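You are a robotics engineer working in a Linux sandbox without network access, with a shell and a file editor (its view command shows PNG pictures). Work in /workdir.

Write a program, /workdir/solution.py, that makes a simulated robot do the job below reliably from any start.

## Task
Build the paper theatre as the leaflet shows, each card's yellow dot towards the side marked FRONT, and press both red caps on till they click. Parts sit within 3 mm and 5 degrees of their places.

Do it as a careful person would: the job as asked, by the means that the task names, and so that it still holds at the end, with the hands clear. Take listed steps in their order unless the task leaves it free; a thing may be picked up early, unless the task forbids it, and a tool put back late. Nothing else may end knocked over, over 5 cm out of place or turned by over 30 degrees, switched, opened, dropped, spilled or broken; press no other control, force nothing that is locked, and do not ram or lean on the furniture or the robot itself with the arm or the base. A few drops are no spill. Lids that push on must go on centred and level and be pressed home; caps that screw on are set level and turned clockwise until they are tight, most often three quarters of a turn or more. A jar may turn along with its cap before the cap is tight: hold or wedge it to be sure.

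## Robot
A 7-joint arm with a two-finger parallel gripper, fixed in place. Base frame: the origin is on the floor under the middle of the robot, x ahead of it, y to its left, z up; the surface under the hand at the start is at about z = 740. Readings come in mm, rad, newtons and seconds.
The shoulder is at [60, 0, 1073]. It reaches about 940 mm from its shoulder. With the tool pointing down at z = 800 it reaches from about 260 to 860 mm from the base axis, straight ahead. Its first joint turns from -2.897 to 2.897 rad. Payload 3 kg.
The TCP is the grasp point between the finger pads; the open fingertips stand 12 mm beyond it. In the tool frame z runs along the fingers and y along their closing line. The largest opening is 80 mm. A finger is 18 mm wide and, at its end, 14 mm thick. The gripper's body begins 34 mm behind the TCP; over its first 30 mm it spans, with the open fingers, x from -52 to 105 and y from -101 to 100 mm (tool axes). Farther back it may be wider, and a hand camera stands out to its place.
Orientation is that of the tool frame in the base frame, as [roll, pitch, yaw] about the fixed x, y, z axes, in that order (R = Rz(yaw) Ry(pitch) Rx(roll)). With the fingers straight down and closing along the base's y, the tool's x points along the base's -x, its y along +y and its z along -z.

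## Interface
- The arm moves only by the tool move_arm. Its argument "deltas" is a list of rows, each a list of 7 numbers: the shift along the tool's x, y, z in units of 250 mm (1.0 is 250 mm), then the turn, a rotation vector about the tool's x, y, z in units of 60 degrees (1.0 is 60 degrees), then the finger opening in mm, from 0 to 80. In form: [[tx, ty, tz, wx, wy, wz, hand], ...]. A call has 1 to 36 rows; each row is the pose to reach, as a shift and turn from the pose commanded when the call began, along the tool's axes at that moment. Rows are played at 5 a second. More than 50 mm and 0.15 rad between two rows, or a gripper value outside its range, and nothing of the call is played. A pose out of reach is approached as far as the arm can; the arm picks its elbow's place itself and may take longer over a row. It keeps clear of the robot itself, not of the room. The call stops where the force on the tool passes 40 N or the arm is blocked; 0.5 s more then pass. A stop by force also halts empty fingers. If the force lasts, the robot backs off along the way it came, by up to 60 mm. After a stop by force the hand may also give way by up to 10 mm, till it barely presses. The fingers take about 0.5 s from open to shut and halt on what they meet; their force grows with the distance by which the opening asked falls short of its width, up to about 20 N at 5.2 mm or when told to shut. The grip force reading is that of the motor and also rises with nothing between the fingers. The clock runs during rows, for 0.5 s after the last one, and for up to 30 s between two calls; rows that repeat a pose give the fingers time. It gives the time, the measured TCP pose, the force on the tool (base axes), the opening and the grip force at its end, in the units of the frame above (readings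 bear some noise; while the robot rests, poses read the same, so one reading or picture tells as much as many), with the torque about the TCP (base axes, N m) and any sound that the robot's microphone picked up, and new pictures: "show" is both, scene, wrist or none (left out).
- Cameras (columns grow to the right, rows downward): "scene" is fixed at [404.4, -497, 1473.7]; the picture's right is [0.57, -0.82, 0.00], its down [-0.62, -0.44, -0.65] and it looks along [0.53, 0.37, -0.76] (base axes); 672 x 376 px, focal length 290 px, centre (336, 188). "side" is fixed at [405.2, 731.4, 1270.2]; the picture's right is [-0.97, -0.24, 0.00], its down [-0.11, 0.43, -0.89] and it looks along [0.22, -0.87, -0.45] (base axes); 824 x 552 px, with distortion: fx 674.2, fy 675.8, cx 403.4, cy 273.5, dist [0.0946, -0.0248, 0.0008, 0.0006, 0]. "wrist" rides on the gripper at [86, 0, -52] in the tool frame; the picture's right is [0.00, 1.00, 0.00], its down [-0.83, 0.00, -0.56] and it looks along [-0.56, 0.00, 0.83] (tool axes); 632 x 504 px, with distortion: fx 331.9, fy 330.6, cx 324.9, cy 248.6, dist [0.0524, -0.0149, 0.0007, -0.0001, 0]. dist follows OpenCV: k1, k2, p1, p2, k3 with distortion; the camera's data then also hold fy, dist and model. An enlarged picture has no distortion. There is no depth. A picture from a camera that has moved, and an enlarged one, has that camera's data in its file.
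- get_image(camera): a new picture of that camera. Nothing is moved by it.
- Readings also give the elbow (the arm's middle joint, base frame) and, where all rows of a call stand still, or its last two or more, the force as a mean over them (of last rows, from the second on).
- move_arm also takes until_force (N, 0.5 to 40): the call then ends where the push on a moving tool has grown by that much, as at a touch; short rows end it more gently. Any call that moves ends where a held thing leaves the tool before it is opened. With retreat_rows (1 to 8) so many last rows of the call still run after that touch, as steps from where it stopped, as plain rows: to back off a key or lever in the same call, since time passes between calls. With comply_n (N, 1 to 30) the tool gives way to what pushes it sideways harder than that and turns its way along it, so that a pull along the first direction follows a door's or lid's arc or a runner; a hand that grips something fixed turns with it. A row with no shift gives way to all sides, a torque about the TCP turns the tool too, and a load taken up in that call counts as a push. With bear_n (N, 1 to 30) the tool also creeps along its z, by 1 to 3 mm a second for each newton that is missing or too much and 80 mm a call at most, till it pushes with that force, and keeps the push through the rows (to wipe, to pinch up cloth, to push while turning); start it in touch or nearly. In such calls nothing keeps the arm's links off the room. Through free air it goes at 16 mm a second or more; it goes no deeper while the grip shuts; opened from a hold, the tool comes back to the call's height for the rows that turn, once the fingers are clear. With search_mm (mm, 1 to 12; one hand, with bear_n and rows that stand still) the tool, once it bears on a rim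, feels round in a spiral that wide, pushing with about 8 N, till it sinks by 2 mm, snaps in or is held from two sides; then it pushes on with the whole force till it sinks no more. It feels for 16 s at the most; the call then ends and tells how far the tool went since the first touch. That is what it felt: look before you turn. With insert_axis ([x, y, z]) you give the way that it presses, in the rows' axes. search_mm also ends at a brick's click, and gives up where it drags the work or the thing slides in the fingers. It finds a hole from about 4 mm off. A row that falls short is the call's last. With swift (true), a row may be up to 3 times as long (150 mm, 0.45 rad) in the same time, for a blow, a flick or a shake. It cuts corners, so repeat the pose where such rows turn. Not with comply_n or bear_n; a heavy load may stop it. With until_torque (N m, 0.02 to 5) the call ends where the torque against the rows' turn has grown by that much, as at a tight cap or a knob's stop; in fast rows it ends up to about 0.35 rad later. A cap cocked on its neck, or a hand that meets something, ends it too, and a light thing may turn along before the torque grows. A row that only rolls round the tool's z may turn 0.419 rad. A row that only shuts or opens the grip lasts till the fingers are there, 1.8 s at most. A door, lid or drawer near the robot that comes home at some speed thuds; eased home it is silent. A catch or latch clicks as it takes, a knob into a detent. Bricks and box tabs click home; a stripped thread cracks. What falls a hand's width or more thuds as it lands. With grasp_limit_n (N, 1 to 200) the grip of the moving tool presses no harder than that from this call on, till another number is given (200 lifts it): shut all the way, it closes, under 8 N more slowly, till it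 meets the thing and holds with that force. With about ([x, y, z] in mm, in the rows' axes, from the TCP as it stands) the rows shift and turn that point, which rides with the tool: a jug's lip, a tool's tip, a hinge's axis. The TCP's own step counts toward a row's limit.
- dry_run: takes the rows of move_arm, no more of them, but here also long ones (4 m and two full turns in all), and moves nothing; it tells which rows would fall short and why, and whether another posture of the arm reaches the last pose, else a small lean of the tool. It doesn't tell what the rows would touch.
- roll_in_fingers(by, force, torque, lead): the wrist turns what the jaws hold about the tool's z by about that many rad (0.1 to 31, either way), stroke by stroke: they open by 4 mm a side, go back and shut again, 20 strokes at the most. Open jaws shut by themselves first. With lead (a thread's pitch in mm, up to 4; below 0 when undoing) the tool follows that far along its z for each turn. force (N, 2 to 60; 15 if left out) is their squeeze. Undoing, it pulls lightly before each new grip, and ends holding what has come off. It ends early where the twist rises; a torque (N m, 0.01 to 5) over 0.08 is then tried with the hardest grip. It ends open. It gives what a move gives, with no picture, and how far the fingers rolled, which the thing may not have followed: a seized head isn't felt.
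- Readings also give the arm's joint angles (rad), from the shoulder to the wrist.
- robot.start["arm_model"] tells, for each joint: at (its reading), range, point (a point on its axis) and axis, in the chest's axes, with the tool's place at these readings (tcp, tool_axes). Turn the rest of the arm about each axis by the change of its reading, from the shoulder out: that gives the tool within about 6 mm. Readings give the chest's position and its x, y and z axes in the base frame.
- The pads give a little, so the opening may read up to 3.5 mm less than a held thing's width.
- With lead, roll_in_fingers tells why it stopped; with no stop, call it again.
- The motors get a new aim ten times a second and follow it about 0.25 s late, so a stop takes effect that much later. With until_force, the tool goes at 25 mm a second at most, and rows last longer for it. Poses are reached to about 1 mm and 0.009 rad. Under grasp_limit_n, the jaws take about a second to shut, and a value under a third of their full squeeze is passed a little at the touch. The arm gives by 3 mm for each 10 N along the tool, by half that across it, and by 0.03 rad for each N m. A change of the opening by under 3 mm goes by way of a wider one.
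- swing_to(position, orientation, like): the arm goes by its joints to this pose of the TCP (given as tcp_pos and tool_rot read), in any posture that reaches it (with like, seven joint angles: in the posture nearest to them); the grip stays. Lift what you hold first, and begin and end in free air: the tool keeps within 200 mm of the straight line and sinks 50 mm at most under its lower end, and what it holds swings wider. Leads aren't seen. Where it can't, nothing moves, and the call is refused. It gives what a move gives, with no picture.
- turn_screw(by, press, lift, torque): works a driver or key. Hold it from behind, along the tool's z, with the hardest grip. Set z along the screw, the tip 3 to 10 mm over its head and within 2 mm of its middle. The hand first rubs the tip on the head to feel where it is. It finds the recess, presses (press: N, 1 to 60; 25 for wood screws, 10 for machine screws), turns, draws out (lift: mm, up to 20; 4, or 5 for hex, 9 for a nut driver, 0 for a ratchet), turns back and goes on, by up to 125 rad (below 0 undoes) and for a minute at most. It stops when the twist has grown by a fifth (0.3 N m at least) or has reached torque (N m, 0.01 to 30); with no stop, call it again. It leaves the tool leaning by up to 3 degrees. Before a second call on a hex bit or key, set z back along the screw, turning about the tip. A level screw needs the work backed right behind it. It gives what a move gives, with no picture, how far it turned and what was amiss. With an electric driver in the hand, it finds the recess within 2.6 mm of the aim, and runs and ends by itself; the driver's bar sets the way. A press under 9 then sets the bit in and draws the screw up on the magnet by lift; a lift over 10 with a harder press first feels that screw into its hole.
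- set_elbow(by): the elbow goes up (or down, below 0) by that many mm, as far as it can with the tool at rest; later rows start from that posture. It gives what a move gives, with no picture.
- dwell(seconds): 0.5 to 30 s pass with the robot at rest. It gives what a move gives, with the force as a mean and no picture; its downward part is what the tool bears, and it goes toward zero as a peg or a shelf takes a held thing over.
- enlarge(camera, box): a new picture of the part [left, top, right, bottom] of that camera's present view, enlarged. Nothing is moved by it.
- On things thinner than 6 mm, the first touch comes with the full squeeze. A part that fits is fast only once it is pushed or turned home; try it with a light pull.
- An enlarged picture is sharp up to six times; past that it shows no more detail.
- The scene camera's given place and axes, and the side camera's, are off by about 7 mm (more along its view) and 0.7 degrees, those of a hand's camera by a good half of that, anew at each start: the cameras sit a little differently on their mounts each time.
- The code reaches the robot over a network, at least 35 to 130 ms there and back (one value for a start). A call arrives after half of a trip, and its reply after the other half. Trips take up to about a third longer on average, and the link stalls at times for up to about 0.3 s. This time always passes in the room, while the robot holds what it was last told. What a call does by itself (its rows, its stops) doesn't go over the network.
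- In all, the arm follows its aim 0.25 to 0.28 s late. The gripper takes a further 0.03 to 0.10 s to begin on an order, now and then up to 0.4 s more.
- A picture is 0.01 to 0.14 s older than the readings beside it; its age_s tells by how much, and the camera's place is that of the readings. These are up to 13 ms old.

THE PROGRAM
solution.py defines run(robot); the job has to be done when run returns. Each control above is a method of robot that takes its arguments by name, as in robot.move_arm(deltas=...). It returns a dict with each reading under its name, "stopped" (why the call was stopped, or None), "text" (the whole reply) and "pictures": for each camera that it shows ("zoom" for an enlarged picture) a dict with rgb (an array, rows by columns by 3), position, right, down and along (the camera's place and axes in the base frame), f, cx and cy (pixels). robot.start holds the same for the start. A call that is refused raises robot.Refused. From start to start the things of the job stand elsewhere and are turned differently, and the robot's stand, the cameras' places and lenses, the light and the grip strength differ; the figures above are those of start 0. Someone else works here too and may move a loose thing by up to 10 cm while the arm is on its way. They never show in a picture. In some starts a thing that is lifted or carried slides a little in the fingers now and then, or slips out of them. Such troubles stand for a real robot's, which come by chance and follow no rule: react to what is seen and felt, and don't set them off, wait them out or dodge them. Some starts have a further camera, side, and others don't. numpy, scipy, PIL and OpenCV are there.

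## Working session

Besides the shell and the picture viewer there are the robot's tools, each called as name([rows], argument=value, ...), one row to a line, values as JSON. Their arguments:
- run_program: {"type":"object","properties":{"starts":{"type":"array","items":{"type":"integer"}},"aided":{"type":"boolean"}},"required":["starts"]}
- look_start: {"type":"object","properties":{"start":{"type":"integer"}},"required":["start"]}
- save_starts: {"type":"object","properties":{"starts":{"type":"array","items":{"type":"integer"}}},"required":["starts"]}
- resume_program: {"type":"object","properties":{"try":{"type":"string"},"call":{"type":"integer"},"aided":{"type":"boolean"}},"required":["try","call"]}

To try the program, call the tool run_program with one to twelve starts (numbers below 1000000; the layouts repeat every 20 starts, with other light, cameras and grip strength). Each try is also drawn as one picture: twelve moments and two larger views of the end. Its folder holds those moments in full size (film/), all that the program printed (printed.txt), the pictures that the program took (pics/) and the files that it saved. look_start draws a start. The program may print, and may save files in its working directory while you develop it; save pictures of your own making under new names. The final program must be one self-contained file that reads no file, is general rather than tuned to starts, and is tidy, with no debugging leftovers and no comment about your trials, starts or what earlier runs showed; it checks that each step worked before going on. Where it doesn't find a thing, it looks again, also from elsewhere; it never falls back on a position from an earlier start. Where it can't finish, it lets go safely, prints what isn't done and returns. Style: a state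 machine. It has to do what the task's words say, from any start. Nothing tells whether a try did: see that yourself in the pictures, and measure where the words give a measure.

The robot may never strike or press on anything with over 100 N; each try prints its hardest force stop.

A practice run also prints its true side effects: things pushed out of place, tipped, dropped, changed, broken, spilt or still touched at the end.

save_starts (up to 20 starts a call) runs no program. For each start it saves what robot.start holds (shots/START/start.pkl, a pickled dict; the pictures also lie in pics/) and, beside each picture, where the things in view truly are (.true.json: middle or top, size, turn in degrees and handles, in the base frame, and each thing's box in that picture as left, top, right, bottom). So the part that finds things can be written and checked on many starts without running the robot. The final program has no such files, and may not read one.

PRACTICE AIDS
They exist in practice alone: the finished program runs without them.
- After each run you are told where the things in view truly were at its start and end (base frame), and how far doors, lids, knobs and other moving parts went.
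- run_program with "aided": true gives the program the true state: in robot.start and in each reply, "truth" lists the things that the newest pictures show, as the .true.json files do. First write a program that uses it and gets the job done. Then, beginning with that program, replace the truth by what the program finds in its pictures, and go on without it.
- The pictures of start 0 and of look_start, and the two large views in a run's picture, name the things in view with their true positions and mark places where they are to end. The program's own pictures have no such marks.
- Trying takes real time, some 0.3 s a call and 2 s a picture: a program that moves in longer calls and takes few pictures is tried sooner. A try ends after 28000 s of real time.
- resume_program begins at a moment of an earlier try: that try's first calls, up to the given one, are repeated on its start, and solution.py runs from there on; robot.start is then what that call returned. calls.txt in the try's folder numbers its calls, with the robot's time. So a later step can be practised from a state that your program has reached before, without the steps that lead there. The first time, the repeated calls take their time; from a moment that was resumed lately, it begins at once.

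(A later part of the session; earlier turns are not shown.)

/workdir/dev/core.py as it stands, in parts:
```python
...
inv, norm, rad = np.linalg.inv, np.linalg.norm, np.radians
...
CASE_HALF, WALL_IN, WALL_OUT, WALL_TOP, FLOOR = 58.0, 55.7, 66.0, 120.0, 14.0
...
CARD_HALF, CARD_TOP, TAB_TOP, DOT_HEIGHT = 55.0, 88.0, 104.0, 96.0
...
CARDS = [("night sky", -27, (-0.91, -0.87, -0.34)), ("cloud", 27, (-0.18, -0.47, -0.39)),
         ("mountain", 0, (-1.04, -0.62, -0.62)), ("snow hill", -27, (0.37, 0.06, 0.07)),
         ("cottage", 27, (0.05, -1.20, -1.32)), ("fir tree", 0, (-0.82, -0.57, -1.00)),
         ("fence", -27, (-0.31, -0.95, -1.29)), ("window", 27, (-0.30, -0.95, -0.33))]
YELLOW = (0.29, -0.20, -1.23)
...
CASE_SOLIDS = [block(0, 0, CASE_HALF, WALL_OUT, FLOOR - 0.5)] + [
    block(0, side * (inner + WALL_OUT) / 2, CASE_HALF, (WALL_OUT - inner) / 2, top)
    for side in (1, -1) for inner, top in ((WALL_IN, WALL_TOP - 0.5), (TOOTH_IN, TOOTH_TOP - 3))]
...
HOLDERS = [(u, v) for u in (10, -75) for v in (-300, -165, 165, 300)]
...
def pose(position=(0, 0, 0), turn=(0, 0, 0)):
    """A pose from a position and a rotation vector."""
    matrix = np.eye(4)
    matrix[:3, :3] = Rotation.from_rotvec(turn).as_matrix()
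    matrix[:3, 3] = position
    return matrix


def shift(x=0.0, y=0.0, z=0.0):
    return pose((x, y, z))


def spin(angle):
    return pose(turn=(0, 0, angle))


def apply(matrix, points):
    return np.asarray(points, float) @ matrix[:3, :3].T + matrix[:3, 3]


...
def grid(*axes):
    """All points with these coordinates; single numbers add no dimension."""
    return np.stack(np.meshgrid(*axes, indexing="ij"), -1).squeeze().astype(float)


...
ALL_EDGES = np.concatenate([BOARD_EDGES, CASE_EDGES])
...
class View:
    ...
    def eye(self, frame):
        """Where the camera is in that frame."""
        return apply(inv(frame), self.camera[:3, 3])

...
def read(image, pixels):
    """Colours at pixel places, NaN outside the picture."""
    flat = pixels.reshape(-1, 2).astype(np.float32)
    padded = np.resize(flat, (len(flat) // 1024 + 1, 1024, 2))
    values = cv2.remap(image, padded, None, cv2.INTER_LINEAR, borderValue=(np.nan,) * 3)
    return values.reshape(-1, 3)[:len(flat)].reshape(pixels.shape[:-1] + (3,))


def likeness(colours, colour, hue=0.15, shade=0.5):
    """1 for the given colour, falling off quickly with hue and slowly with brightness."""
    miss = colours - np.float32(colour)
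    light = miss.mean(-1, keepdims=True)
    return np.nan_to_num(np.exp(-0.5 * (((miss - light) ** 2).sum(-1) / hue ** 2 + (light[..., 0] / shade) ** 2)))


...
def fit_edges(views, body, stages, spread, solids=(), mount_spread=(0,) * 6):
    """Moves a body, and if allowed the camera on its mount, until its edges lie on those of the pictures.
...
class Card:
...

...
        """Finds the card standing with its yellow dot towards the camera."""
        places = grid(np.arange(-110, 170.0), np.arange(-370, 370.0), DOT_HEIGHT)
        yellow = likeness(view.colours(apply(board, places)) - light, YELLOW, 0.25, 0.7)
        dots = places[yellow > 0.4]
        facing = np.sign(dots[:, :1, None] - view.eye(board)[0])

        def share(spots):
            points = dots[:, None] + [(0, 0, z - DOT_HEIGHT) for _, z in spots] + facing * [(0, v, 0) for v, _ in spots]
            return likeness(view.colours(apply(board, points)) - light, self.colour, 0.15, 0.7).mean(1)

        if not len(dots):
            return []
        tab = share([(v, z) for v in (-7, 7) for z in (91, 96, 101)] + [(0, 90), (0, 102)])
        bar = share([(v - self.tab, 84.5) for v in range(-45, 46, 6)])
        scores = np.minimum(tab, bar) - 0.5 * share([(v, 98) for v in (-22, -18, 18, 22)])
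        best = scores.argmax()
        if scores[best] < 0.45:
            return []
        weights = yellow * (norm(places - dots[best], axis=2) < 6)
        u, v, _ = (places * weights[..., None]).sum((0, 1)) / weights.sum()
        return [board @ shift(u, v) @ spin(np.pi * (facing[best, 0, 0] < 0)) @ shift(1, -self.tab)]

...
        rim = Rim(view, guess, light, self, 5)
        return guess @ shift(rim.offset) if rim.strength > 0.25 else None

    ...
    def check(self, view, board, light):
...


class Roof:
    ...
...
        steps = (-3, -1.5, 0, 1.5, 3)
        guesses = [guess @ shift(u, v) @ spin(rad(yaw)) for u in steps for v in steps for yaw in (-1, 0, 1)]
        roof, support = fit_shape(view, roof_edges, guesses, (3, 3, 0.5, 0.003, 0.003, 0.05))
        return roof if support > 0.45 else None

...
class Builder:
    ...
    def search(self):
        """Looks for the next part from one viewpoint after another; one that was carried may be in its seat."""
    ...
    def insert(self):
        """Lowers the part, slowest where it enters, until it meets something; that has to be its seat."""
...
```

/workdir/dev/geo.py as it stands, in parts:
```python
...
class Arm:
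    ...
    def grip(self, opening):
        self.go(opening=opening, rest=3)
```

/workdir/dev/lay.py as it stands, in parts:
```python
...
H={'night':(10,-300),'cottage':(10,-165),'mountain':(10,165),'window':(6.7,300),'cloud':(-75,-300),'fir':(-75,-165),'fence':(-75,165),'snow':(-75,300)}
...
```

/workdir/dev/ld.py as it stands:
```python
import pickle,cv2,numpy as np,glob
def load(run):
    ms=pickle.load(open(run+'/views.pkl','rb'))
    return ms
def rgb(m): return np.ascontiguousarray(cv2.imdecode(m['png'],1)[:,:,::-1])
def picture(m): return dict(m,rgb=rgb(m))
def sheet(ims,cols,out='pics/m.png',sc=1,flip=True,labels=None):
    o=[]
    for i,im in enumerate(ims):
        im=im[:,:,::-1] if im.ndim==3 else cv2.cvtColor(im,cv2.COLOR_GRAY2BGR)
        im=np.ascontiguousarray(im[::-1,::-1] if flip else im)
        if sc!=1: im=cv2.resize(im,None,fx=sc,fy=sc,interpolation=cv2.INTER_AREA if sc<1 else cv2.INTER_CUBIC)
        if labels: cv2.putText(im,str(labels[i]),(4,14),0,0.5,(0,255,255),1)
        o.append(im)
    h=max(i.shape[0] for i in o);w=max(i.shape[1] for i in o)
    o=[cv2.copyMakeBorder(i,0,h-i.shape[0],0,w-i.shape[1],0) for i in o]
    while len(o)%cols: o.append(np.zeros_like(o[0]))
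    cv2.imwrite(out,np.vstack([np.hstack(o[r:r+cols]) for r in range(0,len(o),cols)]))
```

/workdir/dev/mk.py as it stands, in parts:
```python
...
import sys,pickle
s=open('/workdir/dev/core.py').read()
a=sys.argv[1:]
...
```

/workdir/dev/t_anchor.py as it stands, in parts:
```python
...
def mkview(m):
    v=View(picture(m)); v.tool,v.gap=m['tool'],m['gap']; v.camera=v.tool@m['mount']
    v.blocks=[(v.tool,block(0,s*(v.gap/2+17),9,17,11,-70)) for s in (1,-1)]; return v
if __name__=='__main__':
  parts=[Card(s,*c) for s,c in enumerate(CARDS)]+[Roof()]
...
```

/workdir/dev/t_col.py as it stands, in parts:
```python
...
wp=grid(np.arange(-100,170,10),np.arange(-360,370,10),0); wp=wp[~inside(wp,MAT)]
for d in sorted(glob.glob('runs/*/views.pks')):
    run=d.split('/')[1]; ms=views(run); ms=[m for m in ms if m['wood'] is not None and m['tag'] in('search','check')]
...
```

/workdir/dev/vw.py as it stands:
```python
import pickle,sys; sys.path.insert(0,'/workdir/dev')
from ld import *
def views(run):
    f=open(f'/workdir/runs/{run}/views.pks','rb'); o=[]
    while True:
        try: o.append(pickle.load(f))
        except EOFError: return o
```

View /workdir/pics/m.png

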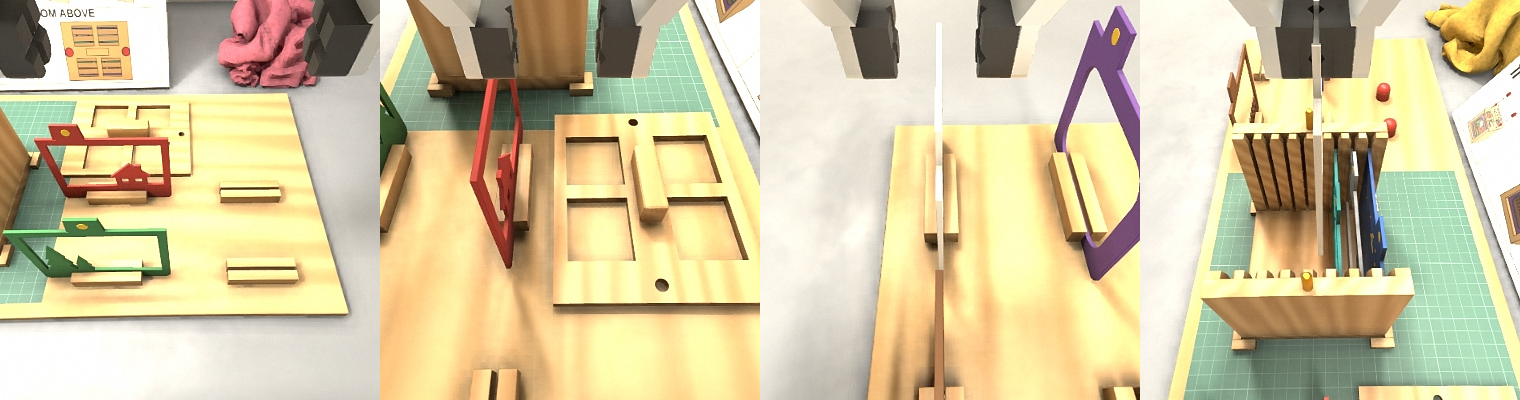

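```bash
cd /workdir; python - <<'E'
s=open('dev/core.py').read()
def rep(a,b):
    global s
    assert s.count(a)==1,(a,s.count(a)); s=s.replace(a,b)
def between(a,b,new):
    global s
    i=s.index(a); j=s.index(b,i); s=s[:i]+new+s[j:]
between('''    def find(self, view, board, light):
        """Finds the card standing''','''    def confirm(self, view, board, light, guess):
        rim =''','''    def sight(self, view, board, light, u, v):
        """Looks for the card standing near (u, v) with its yellow dot towards the camera: a score and its pose."""
        facing = np.sign(u - view.eye(board)[0])
        dots = grid(u + np.arange(-8, 8.1, 0.5), v + facing * self.tab + np.arange(-20, 20.1, 0.5), DOT_HEIGHT)
        dots = dots.reshape(-1, 3)

        def colours(spots):
            return view.colours(apply(board, dots[:, None] + [(0, facing * y, z - DOT_HEIGHT) for y, z in spots])) - light

        def share(values):
            return likeness(values, self.colour, 0.15, 0.7).mean(1)

        tab = colours([(y, z) for y in (-7, 7) for z in (91, 96, 101)] + [(0, 90), (0, 102)])
        bar = colours([(y - self.tab, 84.5) for y in range(-45, 46, 6)])
        beside = colours([(y, 98) for y in (-22, -18, 18, 22)])
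        dot = colours([(0, 96), (-1.5, 96), (1.5, 96), (0, 94.5), (0, 97.5)]) - np.median(tab, 1, keepdims=True)
        yellow = likeness(dot, np.subtract(YELLOW, self.colour), 0.4, 0.7).mean(1)
        scores = yellow * (np.minimum(share(tab), share(bar)) - 0.3 * share(beside))
        weights = (scores - 0.7 * scores.max()).clip(0) + 1e-12
        u, v, _ = np.average(dots, 0, weights)
        return scores.max(), board @ shift(u, v) @ spin(np.pi * (facing < 0)) @ shift(1, -self.tab)

    def find(self, view, board, light):
        score, card = max((self.sight(view, board, light, *holder) for holder in HOLDERS), key=lambda found: found[0])
        return [card] if score > 0.25 else []

''')
rep("        return next(iter(self.find(view, board @ shift(z=FLOOR), light)), None)","""        score, card = self.sight(view, board @ shift(z=FLOOR), light, *self.seats[0][:2, 3])
        return card if score > 0.15 else None""")
open('dev/core.py','w').write(s)
E
cat > dev/t_sight.py <<'E'
from t_anchor import *
from lay import H
cards=[Card(s,*c) for s,c in enumerate(CARDS)]
def light(run,m): return m['wood'] if int(run[:3])>=32 else m['wood']-(0.73,0.28,0.05)
def gained(m,g):
    v=mkview(m)
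    if g!=1: v.rgb=np.minimum(v.rgb*g,255); v.image=np.log(v.rgb+6)
    return v
if __name__=='__main__':
  g=float(sys.argv[1]); np.set_printoptions(precision=2)
  T=[[] for _ in cards];F=[[] for _ in cards];C=[[] for _ in cards];E=[[] for _ in cards];EC=[[] for _ in cards];CF=[[] for _ in cards]
  for d in sorted(glob.glob('runs/*/views.pks')):
    run=d.split('/')[1]
    if run=='027_start26' or (len(sys.argv)>2 and not any(a in run for a in sys.argv[2:])): continue
    for m in views(run):
        names=[c.name for c in cards]
        if m['part'] not in names or m['tag'] not in('search','check'): continue
        k=names.index(m['part']); c=cards[k]; v=gained(m,g); B=m['B']; L=light(run,m)+np.log(g)
        B=fit_edges([mkview(m)],B,[(ALL_EDGES,2),(ALL_EDGES,1)],(1,1,.3,.001,.001,.004),CASE_SOLIDS)[0]
        if m['tag']=='search':
            h=H[c.name.split()[0]]; h=(10,300) if k==7 else h
            for hh in HOLDERS:
                s,p=c.sight(v,B,L,*hh)
                if hh!=h: F[k].append((s,run))
                elif np.sign(v.eye(B)[1])==np.sign(h[1]) and abs(v.eye(B)[1])>210: T[k].append((s,run)); E[k].append(apply(inv(B),p[:3,3])[:2]-h)
        else:
            s,p=c.sight(v,B@shift(z=FLOOR),L,*c.seats[0][:2,3]); C[k].append((s,run)); EC[k].append(apply(inv(B@c.seats[0]),p[:3,3])[:2])
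            if k<7: CF[k+1].append((cards[k+1].sight(v,B@shift(z=FLOOR),L,*cards[k+1].seats[0][:2,3])[0],run))
  for k,c in enumerate(cards):
    f=lambda x:'%.2f %s'%(x[0],x[1][4:])
    print(c.name[:6],'| true min',f(min(T[k])),'med %.2f'%np.median([t[0] for t in T[k]]),'false',f(max(F[k])),'err',np.abs(E[k]).max(0),'| check min',f(min(C[k])),'absent',f(max(CF[k],default=(0,''))),'err',np.abs(EC[k]).max(0))
E
python dev/t_sight.py 1; python dev/t_sight.py 1.25 032_start26 start87 start91 start49 start108
```

```text
night  | true min 0.78 start49 med 0.87 false 0.00 start49 err [0.41 0.73] | check min 0.67 start101 absent 0.00  err [0.62 0.77]
cloud  | true min 0.72 start23 med 0.80 false 0.03 start26 err [0.64 0.66] | check min 0.69 start34 absent 0.02 start25 err [0.74 0.69]
mounta | true min 0.70 start70 med 0.80 false 0.01 start26 err [0.62 0.51] | check min 0.53 start70 absent 0.01 start26 err [0.85 0.64]
snow h | true min 0.58 start26 med 0.75 false 0.08 start26 err [0.78 0.68] | check min 0.50 start17 absent 0.02 start26 err [0.56 0.74]
cottag | true min 0.74 start26 med 0.86 false 0.00 start4 err [0.6  0.69] | check min 0.63 start26 absent 0.00 start4 err [0.83 0.6 ]
fir tr | true min 0.68 start49 med 0.73 false 0.01 start18 err [0.74 0.63] | check min 0.66 start21 absent 0.04 start2 err [0.67 0.68]
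fence  | true min 0.60 start101 med 0.68 false 0.17 start87 err [0.53 0.85] | check min 0.63 start70 absent 0.19 start23 err [0.97 0.84]
window | true min 0.73 start49 med 0.82 false 0.00 start0 err [5.35 0.64] | check min 0.66 start49 absent 0.00 start26 err [0.73 0.83]
night  | true min 0.79 start49 med 0.87 false 0.00 start26 err [0.42 0.63] | check min 0.79 start49 absent 0.00  err [0.36 0.77]
cloud  | true min 0.66 start26 med 0.76 false 0.04 start26 err [0.53 0.51] | check min 0.78 start108 absent 0.01 start108 err [0.52 0.51]
mounta | true min 0.77 start108 med 0.85 false 0.01 start26 err [0.42 0.3 ] | check min 0.72 start108 absent 0.01 start26 err [0.84 0.52]
snow h | true min 0.28 start26 med 0.61 false 0.10 start26 err [0.75 0.46] | check min 0.57 start87 absent 0.01 start49 err [0.48 0.46]
cottag | true min 0.77 start26 med 0.84 false 0.00 start87 err [0.33 0.67] | check min 0.66 start26 absent 0.00 start26 err [0.26 0.43]
fir tr | true min 0.68 start49 med 0.73 false 0.00 start26 err [0.53 0.57] | check min 0.72 start49 absent 0.03 start108 err [0.68 0.42]
fence  | true min 0.65 start108 med 0.69 false 0.16 start87 err [0.41 0.83] | check min 0.70 start91 absent 0.18 start108 err [0.45 0.47]
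window | true min 0.75 start49 med 0.84 false 0.00 start26 err [4.56 0.59] | check min 0.67 start49 absent 0.00 start26 err [0.34 0.61]
```

```bash
cd /workdir; sed -i 's/return card if score > 0.15 else None/return card if score > 0.25 else None/' dev/core.py; for r in 032_start87 032_start70; do awk '/== search window/,/== insert window/' runs/$r/log.txt | grep -E "find \[|confirm|go |measure" | cut -c1-150 | tail -11; done; grep -h "stopped .* short" runs/0[23]*/printed.txt | sort | uniq -c
```

```text
      find [  5.9 300.5   0.    0.    0.   -0. ] truth [ 2.2  0.6 -0.3] tilt 2
    go [  6.4 328.2 131.4] err [ 0.6  0.5 -1.1  0.1  0.2 -0.3] gap 23.9 0.0 F [0.2, 0.1, 0.6] j7 1.99 
      confirm [  6.6 300.5  -0.    0.    0.   -0. ] truth [ 0.9  0.1 -0. ] tilt 2
    go [  7.1 327.5 110.2] err [-0.1  0.5  0.1  0.2  0.2  0.2] gap 23.9 0.1 F [-0.5, -0.2, -0.1] j7 2.00 
    go [  6.9 327.4 102.6] err [-0.1  0.3 -0.3  0.2  0.2  0.2] gap 23.9 0.0 F [0.0, 0.6, -0.6] j7 2.00 
    go [  7.  327.5 102.6] err  gap 1.6 25.8 F [0.3, 0.8, 0.4] j7 2.00 
    go [  6.7 328.5 120.4] err [ 1.  -0.  -0.  -0.4 -0.1  0.1] gap 1.6 26.1 F [-0.1, 0.0, -1.2] j7 2.00 
    go [  6.6 327.6 222.6] err [ 0.1 -0.1 -0.3 -0.3 -0.1  0.2] gap 1.6 26.1 F [-0.5, 0.5, -0.1] j7 2.00 
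    go [-45.   26.8 267.4] err [-0.1  0.5  0.2 -0.2 -0.1 -0.3] gap 1.6 26.2 F [-0.1, -0.3, -0.4] j7 1.53 
    go [-44.4  26.8 247.4] err [-0.1  1.1  0.2 -0.2 -0.1 -0.3] gap 1.6 26.2 F [0.3, 0.3, -0.1] j7 1.53 
      measure [ 0.  -0.4  0.6 -0.1 -0.  -0. ] truth [-0.4  0.4 -0.7] tilt 0
      find [  5.7 300.1   0.    0.   -0.    0. ] truth [ 2.2 -0.7  0.2] tilt 3
    go [  6.9 326.8 130.4] err [-0.3  1.2 -0.1  0.1 -0.  -0.1] gap 24.1 0.1 F [-1.5, 0.6, 0.3] j7 2.00 
      confirm [  5.4 300.1   0.   -0.   -0.    0. ] truth [2.1 0.4 0.2] tilt 3
    go [  5.1 327.2 110.3] err [ 0.1 -0.3  0.   0.1  0.  -0.1] gap 24.1 0.1 F [-0.2, 0.3, 0.3] j7 1.99 
    go [  6.2 327.5 103. ] err [ 0.4  0.8 -0.7  0.1  0.  -0.1] gap 24.1 0.0 F [-0.4, 0.8, -0.6] j7 1.99 
    go [  6.5 327.  102.5] err  gap 2.0 23.3 F [1.6, 0.0, -0.7] j7 2.00 
    go [  5.4 327.2 120.5] err [-0.  -0.3  0.1 -0.1  0.   0.3] gap 2.0 22.7 F [0.3, 0.3, -0.3] j7 2.00 
    go [  6.  327.  221.8] err [-0.1  0.6  0.5 -0.   0.   0.3] gap 2.0 22.6 F [-0.8, -0.9, 0.0] j7 2.02 
    go [-47.3  26.9 267.6] err [-0.6 -1.8  0.3 -0.   0.   0.3] gap 2.0 22.9 F [-0.3, -0.3, -0.5] j7 1.58 
    go [-46.1  27.4 247.3] err [-0.  -0.6  0.6 -0.1  0.   0.3] gap 2.0 23.0 F [-0.7, -0.5, -0.4] j7 1.57 
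      measure [-0.   0.1  1.3 -0.2  0.  -0. ] truth [ 0.6 -0.1 -0.2] tilt 0
      2 cloud card: it stopped 5 mm short of its seat
      1 cottage card: it stopped 16 mm short of its seat
      1 cottage card: it stopped 39 mm short of its seat
      1 fence card: it stopped 30 mm short of its seat
      1 fence card: it stopped 4 mm short of its seat
      1 fence card: it stopped 44 mm short of its seat
      1 fence card: it stopped 50 mm short of its seat
      2 left cap: it stopped 11 mm short of its seat
      1 left cap: it stopped 14 mm short of its seat
      6 left cap: it stopped 15 mm short of its seat
      2 left cap: it stopped 16 mm short of its seat
```

```bash
cd /workdir; cat > dev/stats.py <<'E'
import re,glob,sys
import numpy as np
pat=sys.argv[1:] or ['0']
for f in sorted(glob.glob('/workdir/runs/*/log.txt')):
    run=f.split('/')[-2]
    if not any(run.startswith(p) for p in pat): continue
    part='';o=[];H=[];sup=[];rim=[];rs=[];sh=[];grip=[];snap=[];feel=0;state=''
    for l in open(f):
        if l.startswith('=='): w=l.split(); state=w[1]; part=w[2][:5]
        elif 'measure [' in l:
            v=np.array(re.search(r'\[(.*?)\]',l).group(1).split(),float)
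            if np.linalg.norm(v[:3])>2.8 or np.abs(v[3:]).max()>1.5: o.append('%s(%.0f,%.0f,%.0f°)'%(part,v[1] if part!='roof' else v[0],v[2],v[3:][np.abs(v[3:]).argmax()]))
        elif 'measure None' in l: o.append(part+'(None)')
        elif 'HEIGHT' in l: H.append(float(l.split()[1]))
        elif ' board [' in l and 'support' in l: sup.append(float(l.split()[-1]))
        elif 'rim offset' in l and state=='pick': rim.append(float(l.split()[-1]))
        elif 'rim score' in l: rs.append(float(l.split()[-1]))
        elif 'shape support' in l and state!='search': sh.append(float(l.split()[-1]))
        elif 'it sank' in l or 'felt' in l: feel+=1
        if l.startswith('    go') and state=='carry' and 'card' not in l: grip.append(float(re.search(r'gap \S+ (\S+)',l).group(1))) if re.search(r'gap \S+ [\d.]+ F',l) else 0
    if H: print(run[:3],run[9:],'H %.1f..%.1f'%(min(H),max(H)),'sup %.2f rim %.2f/%.1f shape %.2f'%(min(sup),min(rim or [9]),min(rs or [9]),min(sh or [9])),'grip %.0f'%min(grip or [0]),'feel',feel,*o)
E
python dev/stats.py 019 02 03
```

```text
019 0 H -0.3..1.9 sup 0.26 rim 0.67/3.5 shape 0.73 grip 0 feel 0
020 14 H 0.1..2.5 sup 0.45 rim 0.61/2.6 shape 0.58 grip 0 feel 0
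020 17 H -0.3..0.8 sup 0.39 rim 0.64/3.1 shape 0.75 grip 0 feel 0
020 18 H -0.1..1.8 sup 0.39 rim 0.73/3.7 shape 0.55 grip 0 feel 0 cloud(3,-2,2°) cloud(-0,-3,0°) fence(-4,-1,-2°)
020 2 H -0.1..2.0 sup 0.47 rim 0.70/3.7 shape 0.56 grip 0 feel 0
021 14 H -0.1..0.9 sup 0.61 rim 0.67/2.3 shape 0.05 grip 0 feel 0
024 17 H 0.0..30.0 sup 0.41 rim 0.67/3.1 shape 0.71 grip 21 feel 0
024 4 H -0.6..2.1 sup 0.42 rim 0.64/3.5 shape 0.78 grip 32 feel 0 cloud(4,-2,2°) cloud(-1,-4,0°)
027 21 H -0.1..2.1 sup 0.43 rim 0.65/2.9 shape 0.78 grip 37 feel 0
027 23 H -0.0..1.8 sup 0.46 rim 0.70/3.1 shape 0.79 grip 28 feel 0 fence(-3,-2,-2°) windo(5,-5,4°)
027 25 H -0.2..2.0 sup 0.51 rim 0.59/3.3 shape 0.79 grip 22 feel 0
027 26 H 0.3..0.3 sup 0.39 rim 0.72/2.9 shape 9.00 grip 39 feel 0
027 27 H 0.1..2.1 sup 0.42 rim 0.65/2.1 shape 0.82 grip 21 feel 0 mount(None) mount(None)
027 29 H -0.1..2.1 sup 0.45 rim 0.65/3.0 shape 0.61 grip 22 feel 0 snow(-16,-9,-9°) snow(4,1,2°) roof(-0,-4,1°)
027 34 H 0.2..1.9 sup 0.41 rim 0.70/2.3 shape 0.79 grip 41 feel 0
027 37 H -0.0..2.2 sup 0.36 rim 0.70/3.1 shape 0.62 grip 28 feel 0
032 101 H 0.0..2.2 sup 0.49 rim 0.61/3.0 shape 0.80 grip 34 feel 0 windo(8,-5,4°)
032 108 H -0.1..2.0 sup 0.49 rim 0.66/3.7 shape 0.79 grip 41 feel 0
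032 26 H 0.1..1.9 sup 0.43 rim 0.23/3.7 shape 0.72 grip 38 feel 0
032 49 H -0.0..1.6 sup 0.53 rim 0.71/3.1 shape 0.73 grip 36 feel 0
032 54 H 0.5..2.1 sup 0.43 rim 0.64/2.2 shape 0.78 grip 34 feel 0 night(-6,-3,-3°) cloud(5,-4,3°) fence(-6,-4,-4°)
032 70 H 0.0..2.0 sup 0.43 rim 0.49/2.8 shape 0.60 grip 22 feel 0 night(-5,-2,-3°) fir(-1,-7,-1°)
032 87 H 0.1..2.1 sup 0.49 rim 0.71/3.9 shape 0.77 grip 25 feel 0
032 91 H 0.0..2.1 sup 0.43 rim 0.62/2.9 shape 0.74 grip 42 feel 0 cloud(7,-4,4°) windo(11,-8,6°)
```

```bash
cd /workdir; python - <<'E'
import re,glob,collections,numpy as np
S=collections.defaultdict(list); R=collections.defaultdict(list)
for f in sorted(glob.glob('runs/0[23]*/log.txt')):
    for l in open(f):
        if l.startswith('=='): part=l.split()[2]
        elif 'rim score' in l: s=float(l.split()[-1]); S[part].append((s,f.split('/')[1]))
        elif 'measure [' in l and part in S and 'truth' in l: R[part].append(np.array(re.search(r'truth \[(.*?)\]',l).group(1).split(),float))
for p in S:
    x=sorted(S[p]); print(p,len(x),'median',x[len(x)//2][0],x[:3],'resid rms',np.sqrt(np.mean(np.square(R[p]),0)).round(1),'max',np.abs(R[p]).max(0))
E
awk '/== align mountain/,/== insert mountain/' runs/027_start27/log.txt | cut -c1-140 | grep -v case; awk '/== align snow/,/== release snow/' runs/027_start29/log.txt | cut -c1-140 | grep -E "measure|score|HEI"; python - <<'E'
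import sys; sys.path.insert(0,'/workdir/dev')
from vw import *
g=lambda r,p:[rgb(m)[20:480,230:420] for m in views(r) if m['part'].startswith(p) and m['tag']=='align']
sheet(g('027_start27','mount')+g('027_start25','mount')+g('027_start29','snow'),6,sc=1.4)
E
```

```text
night 23 median 3.12 [(2.21, '032_start54'), (2.28, '027_start34'), (2.3, '021_start14')] resid rms [0.3 0.5 0.4] max [0.6 1.1 0.8]
cloud 25 median 3.68 [(3.38, '024_start17'), (3.39, '027_start23'), (3.45, '027_start21')] resid rms [0.3 0.3 0.6] max [0.7 0.5 1.4]
mountain 24 median 5.03 [(2.06, '027_start27'), (2.14, '027_start27'), (2.26, '027_start27')] resid rms [0.4 0.3 0.5] max [1.3 0.5 0.8]
snow 23 median 4.45 [(3.04, '027_start29'), (3.16, '027_start29'), (3.38, '027_start27')] resid rms [0.3 0.8 0.4] max [0.7 2.9 1.4]
cottage 24 median 3.92 [(3.13, '032_start70'), (3.46, '027_start27'), (3.51, '027_start27')] resid rms [0.4 0.3 0.5] max [0.8 0.7 0.9]
fir 23 median 4.34 [(3.28, '032_start70'), (3.8, '027_start27'), (3.96, '032_start49')] resid rms [0.4 0.3 0.4] max [0.7 0.6 0.9]
fence 26 median 4.81 [(4.0, '027_start27'), (4.13, '020_start18'), (4.13, '027_start29')] resid rms [0.3 0.4 0.4] max [0.7 0.8 0.8]
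window 25 median 4.95 [(3.78, '024_start17'), (4.01, '020_start17'), (4.22, '027_start37')] resid rms [0.4 0.4 0.5] max [0.7 0.9 1.1]
== align mountain card t 137.8 cpu 4
    go [ 18.6   0.6 247.2] err [ 0.8 -0.9  0.5 -0.  -0.1 -0.1] gap 1.6 21.9 F [0.5, -0.2, -0.7] j7 1.46 
   #16 board [ 0.1 -0.2 -0.1 -0.1 -0.  -0. ] support 0.72
      rim offset -1.0 strength 0.64
      rim score 2.06
      measure None 
    go [ 18.7   0.7 247.4] err [ 0.8 -0.8  0.3  0.  -0.1 -0.2] gap 1.6 22.2 F [-0.1, 0.3, -0.2] j7 1.46 
   #17 board [ 0.  -0.1 -0.1 -0.  -0.  -0. ] support 0.72
      rim offset -1.0 strength 0.65
      rim score 2.14
      measure None 
    go [ 20.3   0.3 256.5] err [ 0.4  0.8 -0.9  0.   0.  -0.2] gap 1.6 21.9 F [0.4, 0.1, 0.0] j7 1.45 
   #18 board [-0.1 -0.   0.  -0.  -0.   0. ] support 0.73
      rim offset -1.0 strength 0.64
      rim score 2.26
      measure [-1.  -0.1  0.1 -0.  -0.   0. ] truth [ 0.5  0.2 -0.5] tilt 0
   call 69
== insert mountain card t 143.7 cpu 4
      rim score 3.16
      measure [ -0.3 -15.9  -9.2  -8.9  -0.    0. ] truth [ 0.1  2.9 -0. ] tilt 7
      rim score 3.04
      measure [-0.   4.2  1.3  2.  -0.  -0. ] truth [-0.3  0.8 -1.4] tilt 2
      HEIGHT 1.9
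```

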